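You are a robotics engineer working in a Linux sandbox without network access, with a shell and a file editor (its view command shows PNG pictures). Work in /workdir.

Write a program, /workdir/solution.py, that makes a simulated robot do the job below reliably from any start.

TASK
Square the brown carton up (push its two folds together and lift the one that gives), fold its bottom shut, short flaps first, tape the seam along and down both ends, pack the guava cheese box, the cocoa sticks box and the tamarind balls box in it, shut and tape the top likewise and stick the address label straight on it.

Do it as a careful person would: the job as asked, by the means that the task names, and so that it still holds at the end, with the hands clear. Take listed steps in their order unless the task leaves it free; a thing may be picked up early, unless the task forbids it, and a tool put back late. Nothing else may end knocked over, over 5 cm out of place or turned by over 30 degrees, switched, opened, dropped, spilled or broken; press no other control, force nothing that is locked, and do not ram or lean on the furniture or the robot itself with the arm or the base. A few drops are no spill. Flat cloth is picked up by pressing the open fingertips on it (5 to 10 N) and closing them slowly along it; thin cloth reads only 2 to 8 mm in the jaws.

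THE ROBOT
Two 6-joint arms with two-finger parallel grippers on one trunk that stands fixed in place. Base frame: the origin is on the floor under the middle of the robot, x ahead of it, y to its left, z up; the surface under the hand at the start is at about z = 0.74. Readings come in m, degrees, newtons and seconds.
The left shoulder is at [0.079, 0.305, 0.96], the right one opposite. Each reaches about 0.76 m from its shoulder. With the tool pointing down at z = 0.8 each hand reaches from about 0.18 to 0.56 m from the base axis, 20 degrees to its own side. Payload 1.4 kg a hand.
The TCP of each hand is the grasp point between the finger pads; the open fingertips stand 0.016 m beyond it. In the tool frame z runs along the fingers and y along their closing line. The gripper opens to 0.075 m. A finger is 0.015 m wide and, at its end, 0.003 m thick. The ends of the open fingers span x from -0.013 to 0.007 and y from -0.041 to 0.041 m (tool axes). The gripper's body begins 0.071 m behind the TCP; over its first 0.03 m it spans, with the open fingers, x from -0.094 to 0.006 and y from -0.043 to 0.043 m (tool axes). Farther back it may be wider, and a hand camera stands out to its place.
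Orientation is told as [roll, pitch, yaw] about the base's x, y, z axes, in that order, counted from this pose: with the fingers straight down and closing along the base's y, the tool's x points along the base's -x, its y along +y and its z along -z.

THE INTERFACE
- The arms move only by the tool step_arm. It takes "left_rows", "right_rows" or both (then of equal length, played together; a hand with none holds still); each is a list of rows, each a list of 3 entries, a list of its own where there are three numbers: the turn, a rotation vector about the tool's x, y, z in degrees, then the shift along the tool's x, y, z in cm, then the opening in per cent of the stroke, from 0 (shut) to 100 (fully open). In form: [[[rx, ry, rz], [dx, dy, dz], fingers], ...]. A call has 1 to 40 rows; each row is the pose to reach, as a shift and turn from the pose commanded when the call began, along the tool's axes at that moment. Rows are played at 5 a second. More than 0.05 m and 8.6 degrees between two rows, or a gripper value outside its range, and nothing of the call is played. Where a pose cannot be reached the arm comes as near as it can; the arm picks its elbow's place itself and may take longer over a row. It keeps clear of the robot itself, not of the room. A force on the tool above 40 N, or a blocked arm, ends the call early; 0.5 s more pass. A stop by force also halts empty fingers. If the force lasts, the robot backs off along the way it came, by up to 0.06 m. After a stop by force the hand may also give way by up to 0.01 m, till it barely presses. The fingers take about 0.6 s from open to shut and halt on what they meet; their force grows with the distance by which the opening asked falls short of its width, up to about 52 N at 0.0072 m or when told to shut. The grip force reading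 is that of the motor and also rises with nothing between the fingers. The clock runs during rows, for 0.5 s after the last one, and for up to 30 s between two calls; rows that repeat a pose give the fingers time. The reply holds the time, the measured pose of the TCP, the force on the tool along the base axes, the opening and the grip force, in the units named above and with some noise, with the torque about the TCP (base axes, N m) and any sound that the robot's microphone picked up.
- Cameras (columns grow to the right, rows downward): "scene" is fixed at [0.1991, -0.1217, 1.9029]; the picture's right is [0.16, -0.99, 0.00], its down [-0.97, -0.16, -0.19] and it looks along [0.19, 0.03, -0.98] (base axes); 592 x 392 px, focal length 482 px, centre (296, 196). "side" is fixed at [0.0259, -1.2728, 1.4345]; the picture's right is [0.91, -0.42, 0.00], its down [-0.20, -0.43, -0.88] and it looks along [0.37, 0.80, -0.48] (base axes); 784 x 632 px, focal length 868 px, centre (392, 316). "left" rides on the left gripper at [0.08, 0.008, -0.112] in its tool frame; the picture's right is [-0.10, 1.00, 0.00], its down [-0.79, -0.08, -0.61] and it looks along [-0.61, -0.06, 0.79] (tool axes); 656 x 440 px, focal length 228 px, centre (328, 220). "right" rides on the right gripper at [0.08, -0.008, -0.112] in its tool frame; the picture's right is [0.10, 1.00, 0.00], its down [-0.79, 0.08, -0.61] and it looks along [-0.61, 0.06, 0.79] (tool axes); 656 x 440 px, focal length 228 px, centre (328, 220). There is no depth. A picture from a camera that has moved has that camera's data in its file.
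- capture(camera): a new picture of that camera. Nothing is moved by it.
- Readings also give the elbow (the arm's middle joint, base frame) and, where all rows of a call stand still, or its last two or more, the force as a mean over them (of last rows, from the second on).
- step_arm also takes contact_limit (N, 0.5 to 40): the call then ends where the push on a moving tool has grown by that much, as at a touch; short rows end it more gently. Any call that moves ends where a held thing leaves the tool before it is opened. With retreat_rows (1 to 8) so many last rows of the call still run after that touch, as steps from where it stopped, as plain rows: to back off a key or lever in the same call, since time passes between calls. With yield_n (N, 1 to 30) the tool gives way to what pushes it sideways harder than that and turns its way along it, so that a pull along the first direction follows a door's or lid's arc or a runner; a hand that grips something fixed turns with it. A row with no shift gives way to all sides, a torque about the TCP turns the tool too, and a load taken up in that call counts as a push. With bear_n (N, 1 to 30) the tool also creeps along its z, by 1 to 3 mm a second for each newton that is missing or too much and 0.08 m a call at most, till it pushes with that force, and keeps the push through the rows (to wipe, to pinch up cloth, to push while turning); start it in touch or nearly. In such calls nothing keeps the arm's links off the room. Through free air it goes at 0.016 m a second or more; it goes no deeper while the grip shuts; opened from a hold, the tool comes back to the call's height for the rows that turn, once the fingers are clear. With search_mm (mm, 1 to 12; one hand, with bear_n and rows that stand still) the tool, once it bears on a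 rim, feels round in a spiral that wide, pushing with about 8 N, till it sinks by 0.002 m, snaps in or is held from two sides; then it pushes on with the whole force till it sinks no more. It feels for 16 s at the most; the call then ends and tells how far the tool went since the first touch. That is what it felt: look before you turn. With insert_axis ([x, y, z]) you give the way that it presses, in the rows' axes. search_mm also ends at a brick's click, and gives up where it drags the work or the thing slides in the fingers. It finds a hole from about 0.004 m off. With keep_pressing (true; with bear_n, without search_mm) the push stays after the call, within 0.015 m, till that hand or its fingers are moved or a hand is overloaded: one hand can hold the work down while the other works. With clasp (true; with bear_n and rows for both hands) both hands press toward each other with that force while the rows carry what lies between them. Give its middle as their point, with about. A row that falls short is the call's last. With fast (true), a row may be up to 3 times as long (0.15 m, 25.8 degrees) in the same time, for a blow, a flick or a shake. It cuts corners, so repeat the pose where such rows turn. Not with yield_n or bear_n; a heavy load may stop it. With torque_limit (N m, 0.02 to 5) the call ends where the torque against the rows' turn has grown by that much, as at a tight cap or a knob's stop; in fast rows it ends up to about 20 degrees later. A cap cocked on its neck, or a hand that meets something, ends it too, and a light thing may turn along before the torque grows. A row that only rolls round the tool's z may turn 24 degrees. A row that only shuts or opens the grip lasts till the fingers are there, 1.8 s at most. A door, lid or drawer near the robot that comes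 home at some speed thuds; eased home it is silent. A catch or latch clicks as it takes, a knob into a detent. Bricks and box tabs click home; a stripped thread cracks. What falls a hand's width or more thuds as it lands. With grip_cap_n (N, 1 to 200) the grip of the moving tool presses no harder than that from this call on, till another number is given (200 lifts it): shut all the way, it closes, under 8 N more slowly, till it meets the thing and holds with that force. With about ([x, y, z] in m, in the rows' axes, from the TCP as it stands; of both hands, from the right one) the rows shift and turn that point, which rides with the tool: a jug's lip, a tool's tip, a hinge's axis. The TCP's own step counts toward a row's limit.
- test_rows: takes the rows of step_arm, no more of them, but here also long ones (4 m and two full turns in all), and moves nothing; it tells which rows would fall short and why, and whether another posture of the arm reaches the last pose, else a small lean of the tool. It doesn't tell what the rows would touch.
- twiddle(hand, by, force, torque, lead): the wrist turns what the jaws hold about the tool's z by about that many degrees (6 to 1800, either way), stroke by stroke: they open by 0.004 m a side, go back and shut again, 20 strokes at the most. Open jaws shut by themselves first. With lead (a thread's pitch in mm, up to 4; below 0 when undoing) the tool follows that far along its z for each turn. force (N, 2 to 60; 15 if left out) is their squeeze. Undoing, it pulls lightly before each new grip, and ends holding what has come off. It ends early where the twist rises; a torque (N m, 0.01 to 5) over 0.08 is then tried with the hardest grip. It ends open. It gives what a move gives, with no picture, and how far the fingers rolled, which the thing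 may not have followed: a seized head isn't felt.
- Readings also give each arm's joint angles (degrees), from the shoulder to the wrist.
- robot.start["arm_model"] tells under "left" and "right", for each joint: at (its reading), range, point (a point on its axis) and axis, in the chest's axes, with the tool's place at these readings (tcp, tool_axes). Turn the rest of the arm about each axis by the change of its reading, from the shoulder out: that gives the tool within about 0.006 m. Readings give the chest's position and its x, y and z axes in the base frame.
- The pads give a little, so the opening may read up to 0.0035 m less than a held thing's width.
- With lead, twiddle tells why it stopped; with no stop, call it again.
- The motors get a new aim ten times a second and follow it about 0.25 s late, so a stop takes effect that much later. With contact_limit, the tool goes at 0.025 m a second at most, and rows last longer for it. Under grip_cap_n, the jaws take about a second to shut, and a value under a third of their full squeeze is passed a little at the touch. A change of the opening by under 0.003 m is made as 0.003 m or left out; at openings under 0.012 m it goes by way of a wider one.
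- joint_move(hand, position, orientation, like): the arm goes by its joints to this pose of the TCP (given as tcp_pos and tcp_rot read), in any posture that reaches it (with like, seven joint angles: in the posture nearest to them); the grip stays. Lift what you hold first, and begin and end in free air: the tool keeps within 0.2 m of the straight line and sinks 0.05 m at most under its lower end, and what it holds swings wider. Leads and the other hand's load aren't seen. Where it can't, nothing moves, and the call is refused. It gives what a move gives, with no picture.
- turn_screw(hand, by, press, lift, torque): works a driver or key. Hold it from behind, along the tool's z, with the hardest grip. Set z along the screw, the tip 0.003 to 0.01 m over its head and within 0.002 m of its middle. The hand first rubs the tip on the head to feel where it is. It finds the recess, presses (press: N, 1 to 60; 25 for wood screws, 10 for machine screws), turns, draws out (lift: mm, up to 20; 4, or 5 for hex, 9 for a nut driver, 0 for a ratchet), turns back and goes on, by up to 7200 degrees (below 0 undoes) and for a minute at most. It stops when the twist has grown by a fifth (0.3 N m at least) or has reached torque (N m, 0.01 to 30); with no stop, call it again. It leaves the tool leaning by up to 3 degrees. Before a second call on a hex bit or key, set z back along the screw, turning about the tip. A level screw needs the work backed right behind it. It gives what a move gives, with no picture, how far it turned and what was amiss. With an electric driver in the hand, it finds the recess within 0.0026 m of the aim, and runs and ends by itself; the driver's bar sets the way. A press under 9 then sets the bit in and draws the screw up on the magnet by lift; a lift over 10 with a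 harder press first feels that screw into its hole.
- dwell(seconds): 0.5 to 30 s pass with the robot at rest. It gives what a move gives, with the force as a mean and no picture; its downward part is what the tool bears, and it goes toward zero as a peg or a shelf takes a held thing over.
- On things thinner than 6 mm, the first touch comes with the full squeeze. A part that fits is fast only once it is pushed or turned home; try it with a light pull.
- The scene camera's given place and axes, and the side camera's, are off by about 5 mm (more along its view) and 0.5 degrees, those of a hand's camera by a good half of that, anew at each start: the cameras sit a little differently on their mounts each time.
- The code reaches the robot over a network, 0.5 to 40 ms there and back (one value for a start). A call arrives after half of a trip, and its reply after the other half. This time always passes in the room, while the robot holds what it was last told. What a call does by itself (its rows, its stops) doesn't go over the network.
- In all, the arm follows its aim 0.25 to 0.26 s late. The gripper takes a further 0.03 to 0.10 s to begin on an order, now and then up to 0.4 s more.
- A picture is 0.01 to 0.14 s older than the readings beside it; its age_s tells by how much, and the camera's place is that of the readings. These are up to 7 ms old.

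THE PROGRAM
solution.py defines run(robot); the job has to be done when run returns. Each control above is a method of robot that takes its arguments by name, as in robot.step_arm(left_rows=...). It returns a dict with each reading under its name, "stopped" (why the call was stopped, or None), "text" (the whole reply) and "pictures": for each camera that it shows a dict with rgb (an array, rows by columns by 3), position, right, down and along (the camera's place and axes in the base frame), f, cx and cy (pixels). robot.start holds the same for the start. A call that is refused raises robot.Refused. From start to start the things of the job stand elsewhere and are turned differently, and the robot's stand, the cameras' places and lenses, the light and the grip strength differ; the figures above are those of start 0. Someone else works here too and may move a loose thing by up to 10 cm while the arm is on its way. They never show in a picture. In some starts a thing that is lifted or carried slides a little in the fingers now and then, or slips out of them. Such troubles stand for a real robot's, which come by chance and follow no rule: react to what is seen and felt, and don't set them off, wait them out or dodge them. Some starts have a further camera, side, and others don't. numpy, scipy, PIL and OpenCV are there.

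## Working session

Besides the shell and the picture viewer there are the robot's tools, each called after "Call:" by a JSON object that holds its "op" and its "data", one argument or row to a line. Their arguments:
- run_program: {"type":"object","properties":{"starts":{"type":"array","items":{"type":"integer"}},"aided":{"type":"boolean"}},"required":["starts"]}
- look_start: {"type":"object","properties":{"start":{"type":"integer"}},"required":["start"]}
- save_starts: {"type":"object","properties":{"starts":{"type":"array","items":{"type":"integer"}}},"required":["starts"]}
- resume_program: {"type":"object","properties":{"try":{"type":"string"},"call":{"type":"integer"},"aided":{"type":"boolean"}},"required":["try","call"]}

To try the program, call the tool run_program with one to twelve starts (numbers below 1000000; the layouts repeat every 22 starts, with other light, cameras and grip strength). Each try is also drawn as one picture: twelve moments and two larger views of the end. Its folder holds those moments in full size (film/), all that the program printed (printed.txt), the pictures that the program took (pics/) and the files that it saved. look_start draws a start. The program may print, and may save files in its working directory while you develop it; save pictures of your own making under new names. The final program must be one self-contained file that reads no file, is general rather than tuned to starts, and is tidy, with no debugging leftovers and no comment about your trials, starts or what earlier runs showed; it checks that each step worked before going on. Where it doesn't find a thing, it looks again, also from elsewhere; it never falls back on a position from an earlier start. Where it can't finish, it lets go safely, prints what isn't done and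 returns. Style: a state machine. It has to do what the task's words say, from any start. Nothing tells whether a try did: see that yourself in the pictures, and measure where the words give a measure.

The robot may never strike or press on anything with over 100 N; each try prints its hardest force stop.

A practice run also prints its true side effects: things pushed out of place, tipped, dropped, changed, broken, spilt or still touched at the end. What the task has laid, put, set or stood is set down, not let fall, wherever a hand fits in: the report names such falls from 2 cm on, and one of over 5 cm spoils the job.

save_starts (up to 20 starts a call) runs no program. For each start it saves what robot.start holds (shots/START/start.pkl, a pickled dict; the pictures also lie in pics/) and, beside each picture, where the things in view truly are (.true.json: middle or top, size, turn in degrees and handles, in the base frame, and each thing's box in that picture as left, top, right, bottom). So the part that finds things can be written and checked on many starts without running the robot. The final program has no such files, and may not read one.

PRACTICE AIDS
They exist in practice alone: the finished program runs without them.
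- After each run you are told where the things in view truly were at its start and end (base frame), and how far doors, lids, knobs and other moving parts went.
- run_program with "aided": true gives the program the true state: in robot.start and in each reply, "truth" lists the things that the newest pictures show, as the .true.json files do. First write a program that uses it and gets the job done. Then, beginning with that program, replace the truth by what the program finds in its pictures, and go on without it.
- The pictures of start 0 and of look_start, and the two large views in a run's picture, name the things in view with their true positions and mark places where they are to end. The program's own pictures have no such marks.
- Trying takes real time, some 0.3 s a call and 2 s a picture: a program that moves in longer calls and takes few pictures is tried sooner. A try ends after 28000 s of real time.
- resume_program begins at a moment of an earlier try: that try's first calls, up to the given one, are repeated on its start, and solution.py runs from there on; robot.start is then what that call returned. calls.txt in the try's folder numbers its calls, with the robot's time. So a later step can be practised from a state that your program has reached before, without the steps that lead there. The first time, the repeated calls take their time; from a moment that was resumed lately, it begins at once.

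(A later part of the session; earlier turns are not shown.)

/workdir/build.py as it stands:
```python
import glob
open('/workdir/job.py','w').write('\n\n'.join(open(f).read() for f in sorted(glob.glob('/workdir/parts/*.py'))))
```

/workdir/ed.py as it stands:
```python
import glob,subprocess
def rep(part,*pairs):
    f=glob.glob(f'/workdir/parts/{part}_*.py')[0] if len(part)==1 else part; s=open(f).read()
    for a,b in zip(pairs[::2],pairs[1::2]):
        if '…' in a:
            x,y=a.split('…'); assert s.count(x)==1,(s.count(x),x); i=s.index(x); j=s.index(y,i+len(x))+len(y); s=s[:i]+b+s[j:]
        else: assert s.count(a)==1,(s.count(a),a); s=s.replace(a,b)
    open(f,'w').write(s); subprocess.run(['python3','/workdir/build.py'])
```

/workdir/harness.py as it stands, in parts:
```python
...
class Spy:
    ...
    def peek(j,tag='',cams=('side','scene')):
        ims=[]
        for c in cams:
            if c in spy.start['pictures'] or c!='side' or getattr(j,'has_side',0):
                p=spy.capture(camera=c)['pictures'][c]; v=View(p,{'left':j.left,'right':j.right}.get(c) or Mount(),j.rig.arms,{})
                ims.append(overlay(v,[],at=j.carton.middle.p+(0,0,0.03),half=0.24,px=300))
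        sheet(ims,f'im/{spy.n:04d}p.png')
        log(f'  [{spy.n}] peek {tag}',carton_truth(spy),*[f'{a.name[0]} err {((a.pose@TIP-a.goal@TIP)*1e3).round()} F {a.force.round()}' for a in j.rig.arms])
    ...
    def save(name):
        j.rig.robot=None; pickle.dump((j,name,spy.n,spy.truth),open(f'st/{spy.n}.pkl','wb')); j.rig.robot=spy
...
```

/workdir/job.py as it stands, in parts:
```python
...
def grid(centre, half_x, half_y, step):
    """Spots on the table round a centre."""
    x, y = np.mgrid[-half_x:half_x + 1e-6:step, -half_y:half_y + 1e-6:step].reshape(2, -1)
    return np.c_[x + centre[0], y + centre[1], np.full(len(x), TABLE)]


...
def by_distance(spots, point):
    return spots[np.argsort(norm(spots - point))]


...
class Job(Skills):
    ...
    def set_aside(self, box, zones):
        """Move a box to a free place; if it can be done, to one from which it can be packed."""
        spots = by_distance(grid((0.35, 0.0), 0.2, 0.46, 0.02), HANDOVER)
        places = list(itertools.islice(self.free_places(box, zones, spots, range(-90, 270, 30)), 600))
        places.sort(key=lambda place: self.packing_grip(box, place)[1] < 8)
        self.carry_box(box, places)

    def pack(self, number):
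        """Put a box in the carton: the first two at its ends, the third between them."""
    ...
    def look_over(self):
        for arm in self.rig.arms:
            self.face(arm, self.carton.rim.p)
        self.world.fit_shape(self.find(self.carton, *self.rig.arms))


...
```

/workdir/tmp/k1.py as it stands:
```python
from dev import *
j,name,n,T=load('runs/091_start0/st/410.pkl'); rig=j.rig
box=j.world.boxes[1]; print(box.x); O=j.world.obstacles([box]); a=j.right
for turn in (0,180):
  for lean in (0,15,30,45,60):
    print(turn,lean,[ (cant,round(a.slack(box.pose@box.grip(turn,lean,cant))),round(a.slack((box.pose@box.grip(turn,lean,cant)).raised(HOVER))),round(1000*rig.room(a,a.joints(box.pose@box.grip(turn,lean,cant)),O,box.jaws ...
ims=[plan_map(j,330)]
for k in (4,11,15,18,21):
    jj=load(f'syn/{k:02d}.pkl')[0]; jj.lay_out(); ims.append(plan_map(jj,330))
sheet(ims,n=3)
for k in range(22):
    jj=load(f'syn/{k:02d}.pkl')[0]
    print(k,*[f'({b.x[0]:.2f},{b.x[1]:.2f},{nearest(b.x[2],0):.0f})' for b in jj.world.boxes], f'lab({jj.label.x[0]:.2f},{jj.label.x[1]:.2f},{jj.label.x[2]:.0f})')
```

View /workdir/tmp/a.png

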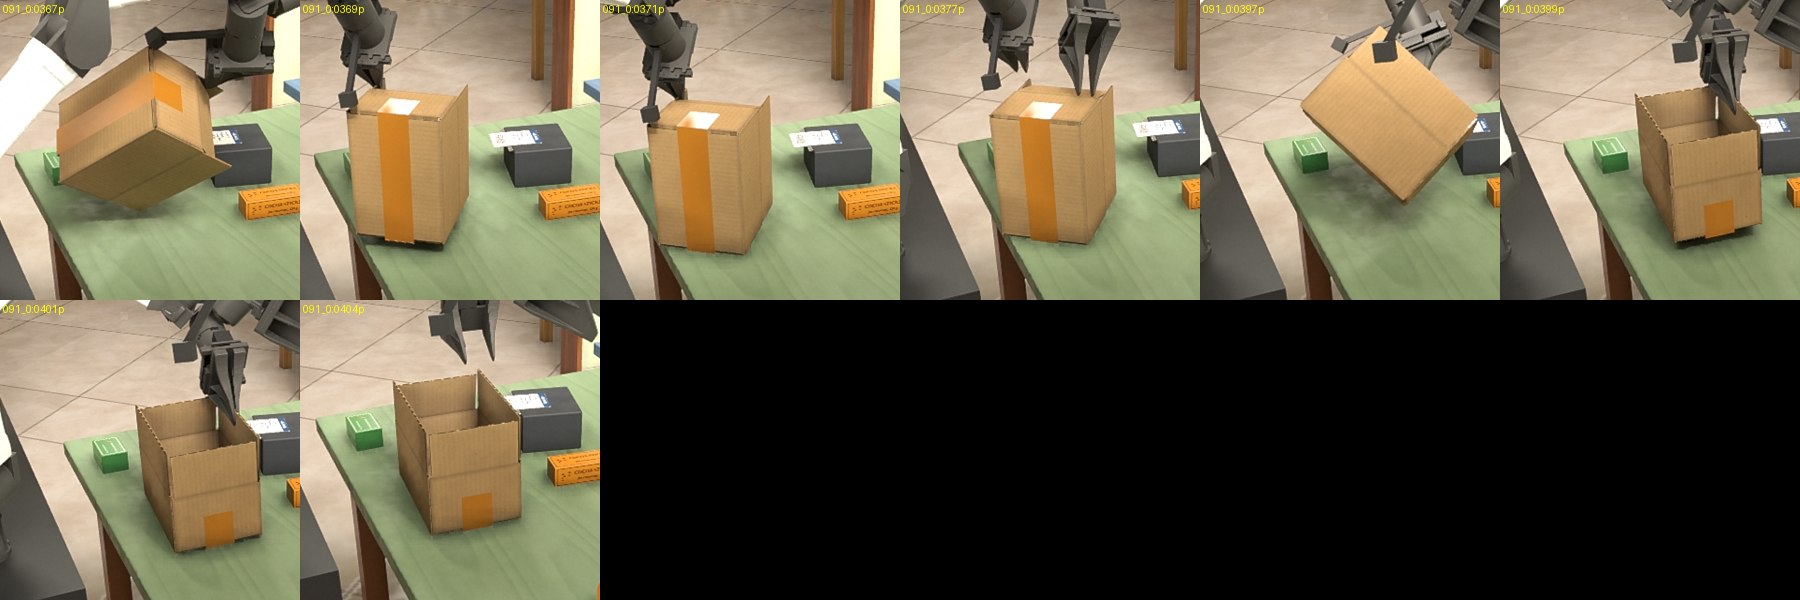

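```bash
cd /workdir; echo $PYTHONPATH; printf '#!/bin/bash\nPYTHONPATH=$PYTHONPATH:/workdir python3 "$@"\n' > P; chmod +x P; ./P tmp/k1.py
```

```text
[  0.63   -0.158 172.2  ]
0 0 [(0, -39, -39, 12), (10, -36, -36, 8), (-10, -41, -41, 15), (20, -32, -32, -1), (-20, -44, -44, 17), (30, -28, -28, -16), (-30, -45, -45, 21)]
0 15 [(0, -41, -41, -7), (10, -36, -36, -13), (-10, -46, -46, 2), (20, -31, -31, -17), (-20, -51, -51, 6), (30, -25, -28, -16), (-30, -56, -56, 14)]
0 30 [(0, -45, -45, -19), (10, -38, -38, -16), (-10, -51, -51, -15), (20, -31, -34, -20), (-20, -58, -58, -14), (30, -32, -38, -31), (-30, -58, -58, -10)]
0 45 [(0, -49, -49, -22), (10, -41, -42, -29), (-10, -57, -57, -16), (20, -39, -44, -33), (-20, -58, -58, -15), (30, -42, -47, -24), (-30, -49, -49, -15)]
0 60 [(0, -53, -53, -28), (10, -47, -52, -24), (-10, -61, -61, -32), (20, -49, -54, -22), (-20, -52, -52, -35), (30, -51, -56, -27), (-30, -48, -54, -34)]
180 0 [(0, -11, -11, -5), (10, -11, -11, -6), (-10, -11, -11, -8), (20, -11, -11, -8), (-20, -11, -11, -9), (30, -11, -11, -15), (-30, -11, -14, -10)]
180 15 [(0, -11, -11, -17), (10, -11, -11, -16), (-10, -11, -11, -4), (20, -11, -11, -5), (-20, -11, -11, -5), (30, 3, -11, 1), (-30, -11, -11, -6)]
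180 30 [(0, 24, 16, -16), (10, 34, 28, -17), (-10, 8, -11, -15), (20, 41, 36, -17), (-20, -11, -11, -21), (30, 47, 43, -18), (-30, -11, -11, -5)]
180 45 [(0, 53, 50, -18), (10, 58, 56, -18), (-10, 47, 43, -19), (20, 63, 61, -18), (-20, 39, 35, -19), (30, 65, 65, -18), (-30, 30, 26, -19)]
180 60 [(0, 62, 66, -36), (10, 59, 69, -33), (-10, 59, 59, -38), (20, 54, 65, -30), (-20, 52, 52, -41), (30, 49, 60, -28), (-30, 46, 46, -41)]
0 (0.47,-0.02,88) (0.63,-0.15,-8) (0.32,-0.05,13) lab(0.60,0.02,-13)
1 (0.28,0.18,-82) (0.36,0.07,5) (0.20,0.04,49) lab(0.42,0.18,-4)
2 (0.34,0.06,5) (0.43,0.14,-18) (0.48,0.32,31) lab(0.59,0.23,-30)
3 (0.47,0.26,-82) (0.67,0.06,-1) (0.50,0.07,-19) lab(0.68,0.17,11)
4 (0.33,0.21,9) (0.48,0.24,3) (0.29,0.11,-72) lab(0.49,0.14,0)
5 (0.40,0.15,-50) (0.56,0.01,-12) (0.39,0.04,-44) lab(0.56,0.14,-4)
6 (0.45,0.21,-62) (0.49,0.02,-13) (0.36,0.08,-89) lab(0.55,0.13,8)
7 (0.33,0.15,42) (0.37,-0.07,-3) (0.31,0.01,-89) lab(0.49,0.09,22)
8 (0.41,0.23,13) (0.42,0.35,-32) (0.46,0.12,89) lab(0.53,0.21,-4)
9 (0.50,0.32,-63) (0.56,0.02,-31) (0.31,0.10,76) lab(0.54,0.18,3)
10 (0.37,0.15,-1) (0.54,0.04,-3) (0.49,0.13,-77) lab(0.57,0.17,8)
11 (0.29,0.06,58) (0.37,-0.05,0) (0.48,0.01,-87) lab(0.56,0.03,-6)
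12 (0.27,0.07,-68) (0.53,0.04,70) (0.40,0.09,-72) lab(0.47,0.22,16)
13 (0.23,0.10,84) (0.52,0.01,7) (0.33,0.05,27) lab(0.33,0.20,25)
14 (0.36,0.07,-23) (0.40,-0.09,-73) (0.27,-0.06,49) lab(0.54,-0.00,37)
15 (0.43,0.01,-19) (0.59,-0.04,45) (0.38,0.11,-47) lab(0.59,0.09,0)
16 (0.27,0.14,-61) (0.55,0.02,34) (0.32,-0.01,15) lab(0.49,0.14,0)
17 (0.25,0.23,-88) (0.45,0.11,-4) (0.22,0.09,-51) lab(0.40,0.21,15)
18 (0.38,0.10,-31) (0.46,-0.09,2) (0.32,-0.02,56) lab(0.60,-0.00,-1)
19 (0.37,0.12,-62) (0.48,-0.01,-13) (0.28,-0.03,-30) lab(0.47,0.13,1)
20 (0.45,0.11,10) (0.36,0.03,89) (0.45,0.19,-14) lab(0.54,0.14,0)
21 (0.38,0.03,83) (0.52,-0.04,-17) (0.34,0.16,81) lab(0.49,0.13,14)
```

View /workdir/tmp/a.png

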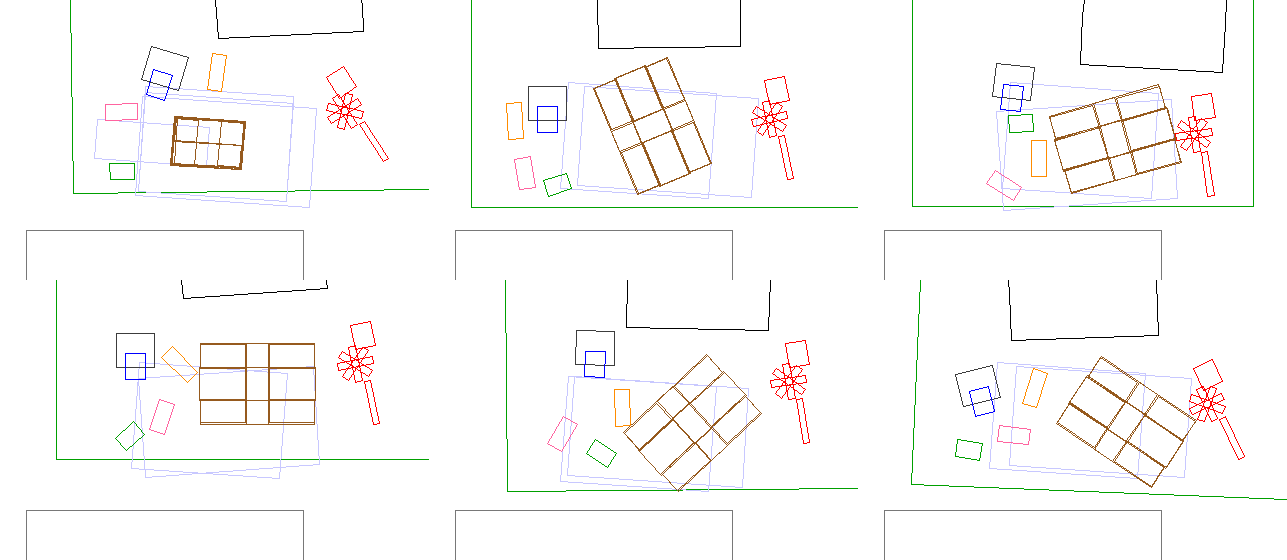

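```bash
cd /workdir; rm P; cat > tmp/e.py <<'EOF'
from ed import rep
rep('h','''                spots = by_distance(grid((0.35, 0.15), 0.2, 0.3, 0.02), HANDOVER)
…200))
''','''                self.set_aside(box, zones)
''','(0.25, 0.16, 0.2)),','(0.25, 0.4, 0.2)),')
EOF
python3 tmp/e.py; time ./D 'slide the flat carton into reach'
```

```text
00 0.42,-0.13,-94 0.40,-0.11,-94 64s
01 0.42,-0.11,-94 0.43,-0.11,-94 59s
02 0.43,-0.11,-94 0.43,-0.11,-94 19s   TROUBLE make room: there is no way to move the tape gun [(make_room, 1559), (slide_gun, 1283)]
03 0.43,-0.11,-94 0.43,-0.11,-94 51s
04 0.43,-0.11,-94 0.43,-0.14,-94 37s
05 0.43,-0.11,-94 0.42,-0.13,-94 62s
06 0.43,-0.11,-94 0.43,-0.14,-94 60s
07 0.43,-0.11,-94 0.41,-0.18,-94 53s
08 0.43,-0.11,-94 0.43,-0.11,-94 15s
09 0.43,-0.11,-94 0.43,-0.11,-94 62s
10 0.43,-0.11,-94 0.43,-0.11,-94 33s
11 0.43,-0.15,-94 0.38,-0.11,-86 74s
12 0.43,-0.11,-94 0.43,-0.11,-94 86s
13 0.43,-0.11,-94 0.43,-0.11,-94 44s
14 0.40,-0.17,-94 0.36,-0.10,-86 79s
15 0.43,-0.11,-94 0.42,-0.11,-86 80s
16 0.43,-0.11,-94 0.43,-0.14,-94 50s
17 0.43,-0.11,-94 0.43,-0.11,-94 14s
18 0.39,-0.11,-94 0.40,-0.11,-94 68s
19 0.43,-0.11,-94 0.43,-0.15,-94 69s
20 0.43,-0.11,-94 0.42,-0.13,-94 51s
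21 0.43,-0.11,-94 0.43,-0.15,-94 54s
real	0m30.279s
user	0m57.876s
sys	0m0.761s
```

```bash
cd /workdir; time W=420 ./D look
```

```text
00 0.42,-0.13,-94 0.40,-0.11,-94 616s <r ti21 dip0 e3,2 t75 b6 l2> <r ti0 dip44 e6,6 t-120 b6 l2> <l ti0 dip66 e15,15 t-180 b0 l2>   TROUBLE pack the cocoa sticks box: endless []   (push_folds:1670, left room) -3.0   (brace:1219, arms) 4.8
01 0.42,-0.11,-94 0.43,-0.11,-94 578s <l ti21 dip0 e11,11 t0 b0 l2> <r ti0 dip44 e6,6 t-120 b6 l2> <l ti0 dip66 e13,13 t-180 b0 l2>   (touch_down:1188, right room) -6.1   (push_folds:1661, right room) -6.1   (push_folds:1670, left room) -19.9   (face:1147, left room) -13.4   (pack:1921, arms) 1.8   (pack:1924, arms) 1.8
02 0.43,-0.11,-94 0.43,-0.11,-94 19s   TROUBLE make room: there is no way to move the tape gun [(make_room, 1559), (slide_gun, 1283)]
03 0.43,-0.11,-94 0.43,-0.11,-94 548s <l ti21 dip0 e11,11 t0 b0 l2> <r ti0 dip44 e6,6 t-120 b0 l2> <l ti0 dip55 e8,8 t-120 b0 l2>   TROUBLE pack the guava cheese box: endless []   (face:1147, arms) 4.1   (park:1136, arms) 4.1
04 0.43,-0.11,-94 0.43,-0.14,-94 649s <l ti17 dip0 e14,14 t0 b0 l2> <r ti0 dip44 e6,6 t-120 b3 l2> <l ti0 dip55 e10,10 t-150 b0 l2>   (push_folds:1670, left room) -7.9   (face:1147, left room) -4.5   (face:1147, arms) 4.5   (park:1136, arms) 4.5
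05 0.43,-0.11,-94 0.42,-0.13,-94 609s <l ti17 dip0 e11,11 t0 b0 l2> <r ti0 dip44 e6,6 t-120 b0 l2> <l ti0 dip55 e8,8 t-120 b0 l2>   (face:1147, arms) 4.1   (park:1136, arms) 4.1
06 0.43,-0.11,-94 0.43,-0.14,-94 627s <l ti17 dip0 e14,14 t0 b0 l2> <r ti0 dip44 e6,6 t-120 b0 l2> <l ti0 dip55 e6,6 t-120 b0 l2>   (face:1147, arms) 4.1   (park:1136, arms) 4.1   (pack:1921, arms) 3.0   (pack:1924, arms) 3.0
07 0.43,-0.11,-94 0.41,-0.18,-94 591s <l ti21 dip0 e9,9 t0 b0 l2> <r ti0 dip44 e6,6 t-120 b3 l2> <l ti0 dip55 e10,10 t-150 b0 l2>   (approach:1173, right slack) -0.8   (touch_down:1188, right slack) -0.8   (push_folds:1670, left room) -10.5   (face:1147, arms) 3.9   (park:1136, arms) 3.9
08 0.43,-0.11,-94 0.43,-0.11,-94 578s <l ti21 dip0 e11,11 t0 b0 l2> <r ti0 dip44 e6,6 t-120 b0 l2> <l ti0 dip55 e8,8 t-120 b0 l2>   TROUBLE pack the guava cheese box: endless []   (touch_down:1188, right room) -7.2   (push_folds:1661, right room) -7.2   (face:1147, arms) 4.1   (park:1136, arms) 4.1
09 0.43,-0.11,-94 0.43,-0.11,-94 634s <l ti21 dip0 e11,11 t0 b0 l2> <r ti0 dip44 e6,6 t-120 b0 l2> <l ti0 dip55 e8,8 t-120 b0 l2>   TROUBLE pack the cocoa sticks box: endless []   (face:1147, arms) 4.1   (park:1136, arms) 4.1
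10 0.43,-0.11,-94 0.43,-0.11,-94 598s <l ti21 dip0 e12,12 t0 b0 l2> <r ti0 dip44 e6,6 t-120 b0 l2> <l ti0 dip55 e8,8 t-120 b0 l2>   (face:1147, arms) 4.1   (park:1136, arms) 4.1
11 0.43,-0.15,-94 0.38,-0.11,-86 168s   TROUBLE stand it on its top: there is no way to get a look [(stand_up, 1763), (push_into_reach, 1758), (look_over, 1928), (face, 1144)]
12 0.43,-0.11,-94 0.43,-0.11,-94 664s <l ti21 dip0 e10,10 t0 b0 l2> <r ti0 dip44 e6,6 t-120 b0 l2> <l ti0 dip55 e6,6 t-120 b0 l2>   (fold_short_flaps:1796, right slack) 0.2   (fold_short_flaps:1797, right slack) 0.2   (fold_long_flaps:1833, right slack) 0.2   (fold_long_flaps:1836, right slack) 0.3   (face:1147, arms) 4.1   (park:1136, arms) 4.1
13 0.43,-0.11,-94 0.43,-0.11,-94 607s <l ti21 dip0 e12,12 t0 b0 l2> <r ti0 dip44 e6,6 t-120 b0 l2> <l ti0 dip55 e8,8 t-120 b0 l2>   (approach:1173, arms) -1.7   (touch_down:1188, right room) -7.6   (push_folds:1661, right room) -7.6   (face:1147, arms) 4.1   (park:1136, arms) 4.1
14 0.40,-0.17,-94 0.36,-0.10,-86 209s   TROUBLE stand it on its top: there is no way to get at the carton [(stand_up, 1763), (push_into_reach, 1752)]
15 0.43,-0.11,-94 0.42,-0.11,-86 551s <l ti21 dip0 e11,11 t0 b0 l2> <r ti0 dip44 e6,6 t-120 b0 l2> <l ti0 dip55 e8,8 t-120 b0 l2>   TROUBLE pack the guava cheese box: endless []   (face:1147, arms) 4.1   (park:1136, arms) 4.1
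16 0.43,-0.11,-94 0.43,-0.14,-94 641s <l ti17 dip0 e15,15 t0 b0 l2> <r ti0 dip44 e6,6 t-120 b3 l2> <l ti0 dip55 e10,10 t-150 b0 l2>   (touch_down:1188, right room) -2.4   (push_folds:1661, right room) -2.4   (push_folds:1670, left room) -11.6   (face:1147, left room) -5.9   (face:1147, arms) 2.6   (park:1136, arms) 2.6
17 0.43,-0.11,-94 0.43,-0.11,-94 587s <l ti21 dip0 e11,11 t0 b0 l2> <r ti0 dip44 e6,6 t-120 b0 l2> <l ti0 dip55 e8,8 t-120 b0 l2>   (push_folds:1670, left room) -1.6   (face:1147, left room) -1.6   (face:1147, arms) 4.1   (park:1136, arms) 4.1   (pack:1921, arms) 3.0   (pack:1924, arms) 3.0
18 0.39,-0.11,-94 0.40,-0.11,-94 672s <l ti21 dip0 e10,10 t0 b0 l2> <r ti0 dip44 e6,6 t-120 b0 l2> <l ti0 dip66 e9,9 t-180 b0 l2>   (brace:1218, arms) -4.1   (brace:1219, arms) -4.1
19 0.43,-0.11,-94 0.43,-0.15,-94 590s <l ti17 dip0 e16,16 t0 b0 l2> <r ti0 dip44 e6,6 t-120 b3 l2> <l ti0 dip55 e10,10 t-150 b0 l2>   (push_folds:1670, left room) -12.4   (face:1147, left room) -5.9   (face:1147, arms) 3.7   (park:1136, arms) 3.7
20 0.43,-0.11,-94 0.42,-0.13,-94 659s <l ti17 dip0 e10,10 t0 b0 l2> <r ti0 dip44 e6,6 t-120 b0 l2> <l ti0 dip55 e8,8 t-120 b0 l2>   (face:1147, arms) 4.1   (park:1136, arms) 4.1
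21 0.43,-0.11,-94 0.43,-0.15,-94 625s <l ti17 dip0 e16,16 t0 b0 l2> <r ti0 dip44 e6,6 t-120 b3 l2> <l ti0 dip55 e10,10 t-150 b0 l2>   (push_folds:1670, left room) -8.9   (face:1147, left room) -5.9   (face:1147, arms) 3.7   (park:1136, arms) 3.7
real	4m50.438s
user	9m14.187s
sys	0m1.361s
```

```bash
cd /workdir; cat > exp.py <<'EOF'
from dev import *
def run(j,log,save):
    for n in (0,2):
        for _ in range(3):
            try: j.pack(n); break
            except Moved as e: log('again',e)
        j.peek('packed',('side','scene','right'))
    j.look_over(); save('fold the top shut')
EOF
EXP=1 STEP="close_in:2" CAMS="side left right" ./R 091_start0 410 'pack the guava cheese box'
```

```text
/workdir/runs/091_start0/st/410.pkl
```

Call:
{"op": "resume_program", "data": {
  "try": "091_start0",
  "call": 410,
  "aided": true
}}

```text
start 0: the program ran to its end; ended at 759 s after 115 calls; force stops 0; side effects: none; picture: runs/092_start0/film.png
truly, at the start (base frame, m): brown carton middle [0.417, -0.239, 0.742], turned -63.0 degrees; guava cheese box middle [0.467, -0.025, 0.756], turned -93.0 degrees; brown carton inside top [0.377, -0.259, 0.813], turned -63.0 degrees; cocoa sticks box middle [0.634, -0.162, 0.758], turned -8.0 degrees; tamarind balls box middle [0.324, -0.055, 0.759], turned 12.0 degrees; address label middle [0.603, 0.012, 0.815], turned -104.0 degrees; brown carton left bottom flap middle [0.327, -0.245, 0.748], turned to 0.0 degrees (shut 90.0, open 0.0); brown carton front bottom flap middle [0.34, -0.278, 0.742], turned to 0.0 degrees (shut 90.0, open 0.0); brown carton left wall middle [0.401, -0.207, 0.748], turned to 2.0 degrees (shut 90.0, open 0.0); brown carton back bottom flap middle [0.405, -0.403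, 0.751], turned to 0.0 degrees (shut 90.0, open 0.0); brown carton right bottom flap middle [0.424, -0.432, 0.744], turned to -0.0 degrees (shut 90.0, open 0.0); brown carton back wall middle [0.481, -0.363, 0.751], turned to 178.0 degrees (shut 90.0, open 0.0); brown carton left top flap middle [0.474, -0.17, 0.748], turned to 0.0 degrees (shut 90.0, open 0.0); brown carton front top flap middle [0.493, -0.199, 0.742], turned to 0.0 degrees (shut 90.0, open 0.0); brown carton back top flap middle [0.558, -0.323, 0.751], turned to 0.0 degrees (shut 90.0, open 0.0); brown carton right top flap middle [0.571, -0.356, 0.744], turned to -0.0 degrees (shut 90.0, open 0.0)
truly, at the end (base frame, m): brown carton middle [0.348, -0.13, 0.792], turned 86.0 degrees; guava cheese box middle [0.403, -0.192, 0.763], turned -6.0 degrees; brown carton inside top [0.42, -0.135, 0.748], turned 86.0 degrees; cocoa sticks box middle [0.634, -0.162, 0.758], turned -8.0 degrees; tamarind balls box middle [0.399, -0.135, 0.763], turned 175.0 degrees; address label middle [0.603, 0.012, 0.815], turned -104.0 degrees; brown carton right top flap middle [0.428, -0.036, 0.874], turned to 11.2 degrees (shut 90.0, open 0.0); brown carton left top flap middle [0.412, -0.241, 0.875], turned to 0.4 degrees (shut 90.0, open 0.0); brown carton front top flap middle [0.349, -0.13, 0.879], turned to 0.8 degrees (shut 90.0, open 0.0); brown carton right wall middle [0.428, -0.029, 0.792], turned to 89.8 degrees (shut 90.0, open 0.0); brown carton back top flap middle [0.492, -0.14, 0.879], turned to -1.0 degrees (shut 90.0, open 0.0); brown carton left wall middle [0.412, -0.242, 0.792], turned to 89.8 degrees (shut 90.0, open 0.0); brown carton right bottom flap middle [0.426, -0.064, 0.746], turned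 to 89.8 degrees (shut 90.0, open 0.0); brown carton back wall middle [0.492, -0.14, 0.792], turned to 90.2 degrees (shut 90.0, open 0.0); brown carton front bottom flap middle [0.384, -0.133, 0.742], turned to 90.2 degrees (shut 90.0, open 0.0); brown carton left bottom flap middle [0.415, -0.206, 0.746], turned to 89.8 degrees (shut 90.0, open 0.0)
truly, parts that move: brown carton left bottom flap turns from 90 (shut) to 0 (open) degrees: 0 at the start, 0 to 90 on the way, 89.8 at the end; brown carton front bottom flap turns from 90 (shut) to 0 (open) degrees: 0 at the start, 0 to 90.4 on the way, 90.2 at the end; brown carton left wall turns from 90 (shut) to 0 (open) degrees: 2 at the start, 2 to 89.8 on the way, 89.8 at the end; brown carton back bottom flap turns from 90 (shut) to 0 (open) degrees: 0 at the start, 0 to 90.3 on the way, 90.2 at the end; brown carton right bottom flap turns from 90 (shut) to 0 (open) degrees: -0 at the start, -0 to 90 on the way, 89.8 at the end; brown carton back wall turns from 90 (shut) to 0 (open) degrees: 178 at the start, 90.2 to 178 on the way, 90.2 at the end; brown carton left top flap turns from 90 (shut) to 0 (open) degrees: 0 at the start, 0 to 0.9 on the way, 0.4 at the end; brown carton front top flap turns from 90 (shut) to 0 (open) degrees: 0 at the start, -0.7 to 0.8 on the way, 0.8 at the end
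```

```bash
cd /workdir; ./G; ls runs/092_start0/im/*p.png
```

```text
== runs/092_start0
 [415] guava 0.79 [0.511 0.133] 90.5 | [0.513 0.13 -90 ]
 [419] peek close_in:1182/1 mid [0.419 -0.134 0.792] yaw 86.0 wall nan botLFRB 90 90 90 90 top nan 1 11 -1 l err [-1 0 2] F [-1 -1 2] r err [-1 0 -2] F [1 -1 2]
 [424] peek close_in:1184/1 mid [0.419 -0.134 0.792] yaw 86.0 wall nan botLFRB 90 90 90 90 top nan 1 11 -1 l err [-1 0 -1] F [-8 2 2] r err [-1 1 -2] F [1 -1 2]
 [431] peek close_in:1182/1 mid [0.419 -0.134 0.792] yaw 86.0 wall nan botLFRB 90 90 90 90 top nan 1 11 -1 l err [-2 -0 2] F [-6 3 -0] r err [-1 1 -2] F [1 -1 1]
 [436] peek close_in:1184/1 mid [0.419 -0.134 0.792] yaw 86.0 wall nan botLFRB 90 90 90 90 top nan 1 11 -1 l err [1 -0 0] F [-0 -1 1] r err [-1 1 -2] F [1 -2 1]
 [440] guava 0.84 [0.451 0.059] 180.3 | [0.452 0.056 0 ]
again the guava cheese box has been brought within reach
 [446] guava 0.85 [0.449 0.058] 179.6 | [0.452 0.056 0 ]
 [450] peek close_in:1182/1 mid [0.419 -0.134 0.792] yaw 86.0 wall nan botLFRB 90 90 90 90 top nan 1 11 -1 l err [-1 1 -1] F [1 2 1] r err [0 -0 2] F [2 1 3]
 [455] peek close_in:1184/1 mid [0.419 -0.134 0.792] yaw 86.0 wall nan botLFRB 90 90 90 90 top nan 1 11 -1 l err [-1 1 -1] F [2 1 2] r err [-1 -1 -0] F [-8 -8 2]
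 [462] brown 0.80 [0.416 -0.132] -94.3 | mid [0.419 -0.134 0.792] yaw 86.0 wall 89.8 botLFRB 90 90 90 90 top 1 1 11 -1
 [466] peek close_in:1182/1 mid [0.419 -0.134 0.792] yaw 86.0 wall 89.8 botLFRB 90 90 nan 90 top 1 1 11 -1 l err [0 2 -0] F [2 -0 1] r err [-1 -1 2] F [1 1 1]
 [471] peek close_in:1184/2 mid [0.419 -0.134 0.792] yaw 86.0 wall 89.8 botLFRB 90 90 90 90 top 1 1 11 -1 l err [0 2 -0] F [1 -0 1] r err [-0 -0 -1] F [-1 -0 -1]
 [475] peek close_in:1184/3 mid [0.419 -0.134 0.792] yaw 86.0 wall 89.8 botLFRB nan 90 90 90 top 1 1 11 -1 l err [0 2 -0] F [2 -1 1] r err [1 -0 -1] F [0 -0 1]
 [480] peek packed mid [0.42 -0.135 0.792] yaw 86.0 wall 89.8 botLFRB 90 90 90 90 top 0 1 11 -1 l err [0 2 -0] F [1 -1 1] r err [2 1 -2] F [6 2 2]
 [485] tamar 0.88 [0.332 0.128] 89.7 | [0.333 0.127 -91 ]
 [489] peek close_in:1182/1 mid [0.42 -0.135 0.792] yaw 86.0 wall nan botLFRB 90 90 90 90 top nan 1 11 -1 l err [-1 1 1] F [-3 -2 -2] r err [-0 0 2] F [-0 1 2]
 [494] peek close_in:1184/1 mid [0.42 -0.135 0.792] yaw 86.0 wall nan botLFRB 90 90 90 90 top nan 1 11 -1 l err [-1 1 1] F [-1 -1 -2] r err [0 -0 -0] F [2 4 0]
 [501] brown 0.85 [0.417 -0.133] -94.6 | mid [0.42 -0.135 0.792] yaw 86.0 wall 89.8 botLFRB 90 90 90 90 top 0 1 11 -1
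 [505] peek close_in:1182/1 mid [0.42 -0.135 0.792] yaw 86.0 wall 89.8 botLFRB 90 90 90 90 top 0 1 11 -1 l err [1 0 2] F [-1 -0 0] r err [-1 -1 -0] F [-6 -3 -3]
 [510] peek close_in:1184/2 mid [0.42 -0.135 0.792] yaw 86.0 wall 89.8 botLFRB 90 90 90 90 top 0 1 11 -1 l err [1 0 1] F [-1 1 1] r err [1 0 0] F [-0 0 -0]
 [514] peek close_in:1184/3 mid [0.42 -0.135 0.792] yaw 86.0 wall 89.8 botLFRB nan 90 90 nan top 0 1 11 -1 l err [1 0 1] F [-1 0 -0] r err [1 -0 0] F [-1 1 2]
 [519] peek packed mid [0.42 -0.135 0.792] yaw 86.0 wall 89.8 botLFRB 90 90 90 nan top 0 1 11 -1 l err [0 0 1] F [-0 -0 0] r err [1 1 -2] F [-0 -0 -3]
 [525] brown 0.90 [0.417 -0.133] -94.4 | mid [0.42 -0.135 0.792] yaw 86.0 wall 89.8 botLFRB 90 90 90 nan top 0 1 11 -1
 shape 0.91 [0.417 -0.134] -94 90 7 3 1 0 90 88 90 92
runs/092_start0/im/0419p.png
runs/092_start0/im/0424p.png
runs/092_start0/im/0431p.png
runs/092_start0/im/0436p.png
runs/092_start0/im/0450p.png
runs/092_start0/im/0455p.png
runs/092_start0/im/0466p.png
runs/092_start0/im/0471p.png
runs/092_start0/im/0475p.png
runs/092_start0/im/0480p.png
runs/092_start0/im/0489p.png
runs/092_start0/im/0494p.png
runs/092_start0/im/0505p.png
runs/092_start0/im/0510p.png
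runs/092_start0/im/0514p.png
runs/092_start0/im/0519p.png
```

```bash
cd /workdir; ./M 092_0:455p 092_0:466p 092_0:475p 092_0:480p 092_0:514p 092_0:519p; cat M
```

```text
#!/usr/bin/env python3
# M run:n,n,... [run:n,...]  -> packs the harness pictures into tmp/a.png
import sys,glob
from PIL import Image,ImageDraw
ims=[]
for a in sys.argv[1:]:
    r,ns=a.split(':')
    for n in ns.split(','):
        for f in sorted(glob.glob(f'/workdir/runs/{r.replace("_","_start")}/im/'+(f'{int(n):04d}*.png' if n.isdigit() else f'*{n}.png'))):
            im=Image.open(f); ImageDraw.Draw(im).text((3,3),r+':'+f.split('/')[-1][:-4],fill=(255,255,0)); ims.append(im)
x=y=h=0; P=[]
for im in ims:
    if x+im.width>1800: x=0; y+=h; h=0
    P.append((im,x,y)); x+=im.width; h=max(h,im.height)
out=Image.new('RGB',(max(x+im.width for im,x,_ in P),y+h))
for im,x,y in P: out.paste(im,(x,y))
out.save('/workdir/tmp/a.png')
```

View /workdir/tmp/a.png

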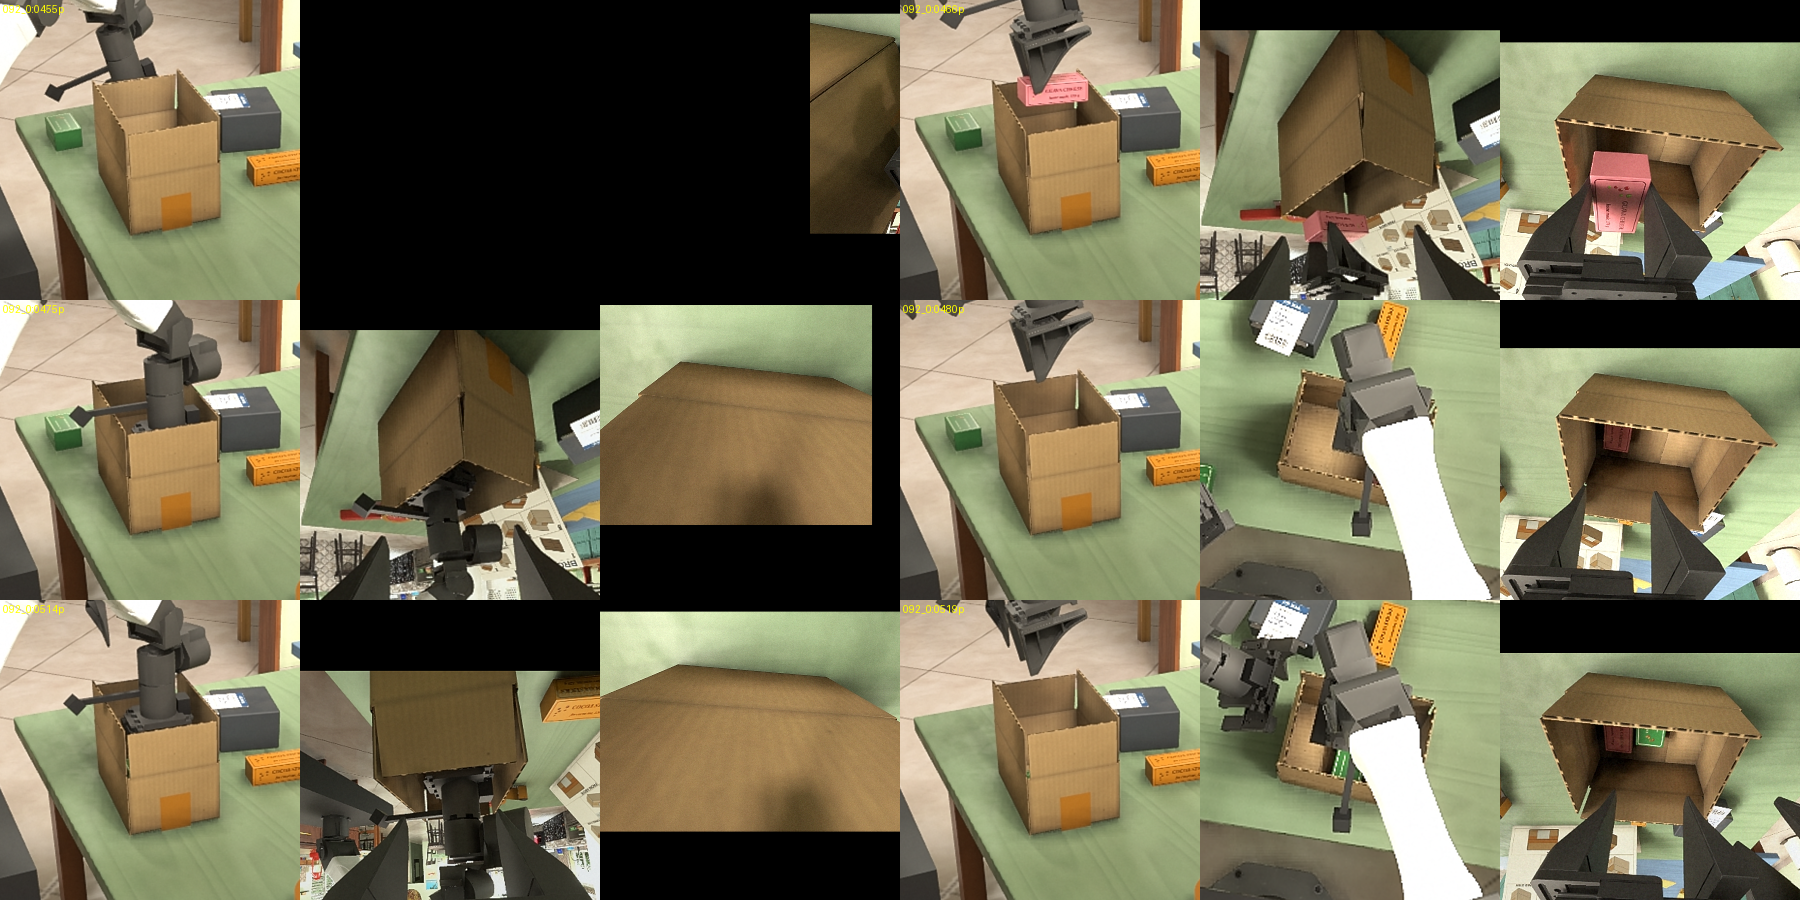

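```bash
cd /workdir; ls runs/092_start0/st; python3 dry.py runs/092_start0/st/525.pkl 'fold the top shut'; STEP="fold_short_flaps:8 fold_long_flaps:10 tape:3 cut:1" ./R 092_start0 525 'fold the top shut'
```

```text
525.pkl
25
0.42,-0.13,-94
0.40,-0.10,-94
190s
  fold the top shut: cpu 1 sim 64
  tape the top: cpu 1 sim 114
  put the tape gun back: cpu 0 sim 12
/workdir/runs/092_start0/st/525.pkl
```

Call:
{"op": "resume_program", "data": {
  "try": "092_start0",
  "call": 525,
  "aided": true
}}

```text
start 0: the program ran to its end; ended at 966 s after 148 calls; force stops 0; side effects: none; picture: runs/093_start0/film.png
truly, at the start (base frame, m): brown carton middle [0.417, -0.239, 0.742], turned -63.0 degrees; guava cheese box middle [0.467, -0.025, 0.756], turned -93.0 degrees; brown carton inside top [0.377, -0.259, 0.813], turned -63.0 degrees; cocoa sticks box middle [0.634, -0.162, 0.758], turned -8.0 degrees; tamarind balls box middle [0.324, -0.055, 0.759], turned 12.0 degrees; address label middle [0.603, 0.012, 0.815], turned -104.0 degrees; brown carton left bottom flap middle [0.327, -0.245, 0.748], turned to 0.0 degrees (shut 90.0, open 0.0); brown carton front bottom flap middle [0.34, -0.278, 0.742], turned to 0.0 degrees (shut 90.0, open 0.0); brown carton left wall middle [0.401, -0.207, 0.748], turned to 2.0 degrees (shut 90.0, open 0.0); brown carton back bottom flap middle [0.405, -0.403, 0.751], turned to 0.0 degrees (shut 90.0, open 0.0); brown carton right bottom flap middle [0.424, -0.432, 0.744], turned to -0.0 degrees (shut 90.0, open 0.0); brown carton back wall middle [0.481, -0.363, 0.751], turned to 178.0 degrees (shut 90.0, open 0.0); brown carton left top flap middle [0.474, -0.17, 0.748], turned to 0.0 degrees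 (shut 90.0, open 0.0); brown carton front top flap middle [0.493, -0.199, 0.742], turned to 0.0 degrees (shut 90.0, open 0.0); brown carton back top flap middle [0.558, -0.323, 0.751], turned to 0.0 degrees (shut 90.0, open 0.0); brown carton right top flap middle [0.571, -0.356, 0.744], turned to -0.0 degrees (shut 90.0, open 0.0)
truly, at the end (base frame, m): brown carton middle [0.346, -0.129, 0.792], turned 87.0 degrees; cocoa sticks box middle [0.634, -0.162, 0.758], turned -8.0 degrees; address label middle [0.603, 0.012, 0.815], turned -104.0 degrees; red tape gun middle [0.485, -0.574, 0.769], turned 33.0 degrees; brown carton left wall middle [0.413, -0.24, 0.792], turned to 89.8 degrees (shut 90.0, open 0.0); brown carton left top flap middle [0.414, -0.204, 0.839], turned to 90.0 degrees (shut 90.0, open 0.0); leaflet middle [0.832, -0.385, 0.873], turned -87.0 degrees
truly, parts that move: brown carton left bottom flap turns from 90 (shut) to 0 (open) degrees: 0 at the start, 0 to 89.8 on the way, 89.8 at the end; brown carton front bottom flap turns from 90 (shut) to 0 (open) degrees: 0 at the start, 0 to 90.2 on the way, 90 at the end; brown carton left wall turns from 90 (shut) to 0 (open) degrees: 2 at the start, 2 to 89.8 on the way, 89.8 at the end; brown carton back bottom flap turns from 90 (shut) to 0 (open) degrees: 0 at the start, 0 to 90.2 on the way, 90 at the end; brown carton right bottom flap turns from 90 (shut) to 0 (open) degrees: -0 at the start, -0 to 89.8 on the way, 89.7 at the end; brown carton back wall turns from 90 (shut) to 0 (open) degrees: 178 at the start, 90.2 to 178 on the way, 90.2 at the end; brown carton left top flap turns from 90 (shut) to 0 (open) degrees: 0 at the start, 0 to 90.9 on the way, 90 at the end; brown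 carton front top flap turns from 90 (shut) to 0 (open) degrees: 0 at the start, 0 to 90.4 on the way, 90.4 at the end
```

```bash
cd /workdir; ./G | sed -E 's/botLFRB [a-z0-9 ]+ top/top/; s/wall [a-z0-9.]+ //'; ./M 093_0:p
```

```text
== runs/093_start0
[525] t=758 fold the top shut
 [532] brown 0.82 [0.418 -0.133] -94.1 | mid [0.42 -0.135 0.792] yaw 86.0 top 0 1 11 -1
 [537] peek fold_short_flaps:1794/8 mid [0.42 -0.133 0.792] yaw 86.0 top 91 1 90 -1 l err [-1 2 -3] F [1 1 5] r err [1 1 3] F [-2 0 6]
 [539] peek fold_short_flaps:1796/4 mid [0.42 -0.133 0.792] yaw 86.0 top 83 1 91 -1 l err [-1 2 -4] F [0 1 5] r err [-0 2 3] F [-4 -1 3]
 [541] peek fold_short_flaps:1797/1 mid [0.42 -0.133 0.792] yaw 86.0 top 87 1 89 -1 l err [-4 4 -11] F [-0 -0 -5] r err [1 1 -1] F [-2 2 7]
 [543] peek fold_short_flaps:1798/1 mid [0.42 -0.133 0.792] yaw 86.0 top 87 1 89 -1 l err [2 -0 -3] F [4 -3 -1] r err [1 1 -0] F [-0 2 7]
 [547] brown 0.80 [0.419 -0.129] -93.6 | mid [0.42 -0.133 0.792] yaw 86.0 top 87 1 89 -1
 [553] peek fold_long_flaps:1832/8 mid [0.42 -0.133 0.792] yaw 86.0 top 87 1 90 39 l err [-2 -1 1] F [-2 4 13] r err [1 1 -1] F [-0 2 6]
 [555] peek fold_long_flaps:1833/2 mid [0.42 -0.133 0.792] yaw 86.0 top 85 1 86 39 l err [-2 -1 1] F [-2 4 11] r err [-0 0 1] F [-1 1 -2]
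 [557] peek fold_long_flaps:1834/1 mid [0.42 -0.133 0.792] yaw 86.0 top 86 1 86 47 l err [-2 -1 1] F [-3 3 12] r err [-0 0 1] F [0 -0 -1]
 [563] peek fold_long_flaps:1839/2 mid [0.42 -0.133 0.792] yaw 86.0 top 90 89 90 54 l err [4 2 -2] F [1 -0 6] r err [2 -1 -2] F [3 3 5]
 [565] peek fold_long_flaps:1840/4 mid [0.419 -0.133 0.792] yaw 87.0 top 90 90 90 90 l err [0 1 -3] F [-3 2 13] r err [-0 -1 -3] F [2 2 4]
 [567] peek fold_long_flaps:1841/3 mid [0.419 -0.133 0.792] yaw 87.0 top 87 48 86 46 l err [0 -1 0] F [-7 3 0] r err [2 0 0] F [6 1 -1]
 [569] peek fold_long_flaps:1843/1 mid [0.419 -0.133 0.792] yaw 87.0 top 87 48 86 46 l err [1 -1 -4] F [1 -2 -3] r err [1 -1 -1] F [2 2 -1]
 [576] brown 0.88 [0.416 -0.131] -93.0 | mid [0.419 -0.133 0.792] yaw 87.0 top 87 48 86 46
 shape 0.92 [0.416 -0.13 ] -93 89 88 48 88 46 90 88 90 92
[576] t=830 tape the top
 [580] tape 0.84 [0.485 -0.572] 32.9 | [0.485 -0.576 31 ]
 [586] peek tape:1853/1 mid [0.419 -0.133 0.792] yaw 87.0 top 87 48 86 46 l err [-0 -1 -0] F [1 -1 -0] r err [-1 -2 -4] F [-1 -0 -6]
 [591] brown 0.96 [0.416 -0.131] -93.8 | mid [0.419 -0.133 0.792] yaw 87.0 top 87 48 86 46
 [596] peek tape:1862/2 mid [0.418 -0.133 0.792] yaw 87.0 top 90 90 90 90 l err [1 1 -6] F [-1 1 22] r err [-0 0 -5] F [1 -2 -5]
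 [598] peek tape:1863/1 mid [0.418 -0.133 0.792] yaw 87.0 top 90 90 90 90 l err [1 1 -6] F [-1 0 22] r err [1 1 -2] F [2 -2 -7]
 roll [0.123 1.833 0 ] ['rip'] [-0.3 -5.3 1.8]
 1 1 2 2 2 3 3 [0.162 2.417 0 ] [0.5 -4.6 -9.6]
 roll [0.162 2.417 -2.359] ['rip'] [-3.2 0.5 2.7]
 1 1 2 2 2 3 3 4 4 4 5 5 6 [0.162 2.417 -1.941] [-0.8 -1.7 -0.1]
 [625] peek tape:1867/2 mid [0.418 -0.133 0.792] yaw 87.0 top 90 90 90 90 l err [2 -0 -2] F [0 -2 -4] r err [-0 -0 -1] F [-1 -2 -4]
 roll [0.162 2.417 -2.169] [] [-0.5 1.1 5.9]
 0 0 1 1 1 2 2 3 3 4 4 5 5 6 6 [0.162 2.417 -2.011] [-3.1 -9 3.3]
 roll [0.387 5.779 -2.011] ['rip'] [0.2 7.2 -5.6]
 1 1 2 2 3 3 [0.416 6.224 -2.011] [1.1 6.1 -3.4]
 [658] peek tape:1874/1 mid [0.418 -0.133 0.792] yaw 87.0 top 90 90 90 90 l err [-1 2 -0] F [-2 1 21] r err [0 1 3] F [-5 -11 1]
 [663] peek cut:1434/1 mid [0.418 -0.133 0.792] yaw 87.0 top 90 90 90 90 l err [-2 1 -1] F [3 3 4] r err [-1 -1 -1] F [3 8 -6]
 [664] heard: snap
 [665] peek cut:1434/2 mid [0.418 -0.133 0.792] yaw 87.0 top 90 90 90 90 l err [-2 1 -1] F [2 2 2] r err [-0 -1 -2] F [1 3 -7]
[665] t=952 put the tape gun back
 [673] tape 0.78 [0.484 -0.57 ] 32.8 | [0.485 -0.574 33 ]
[673] t=966 end
```

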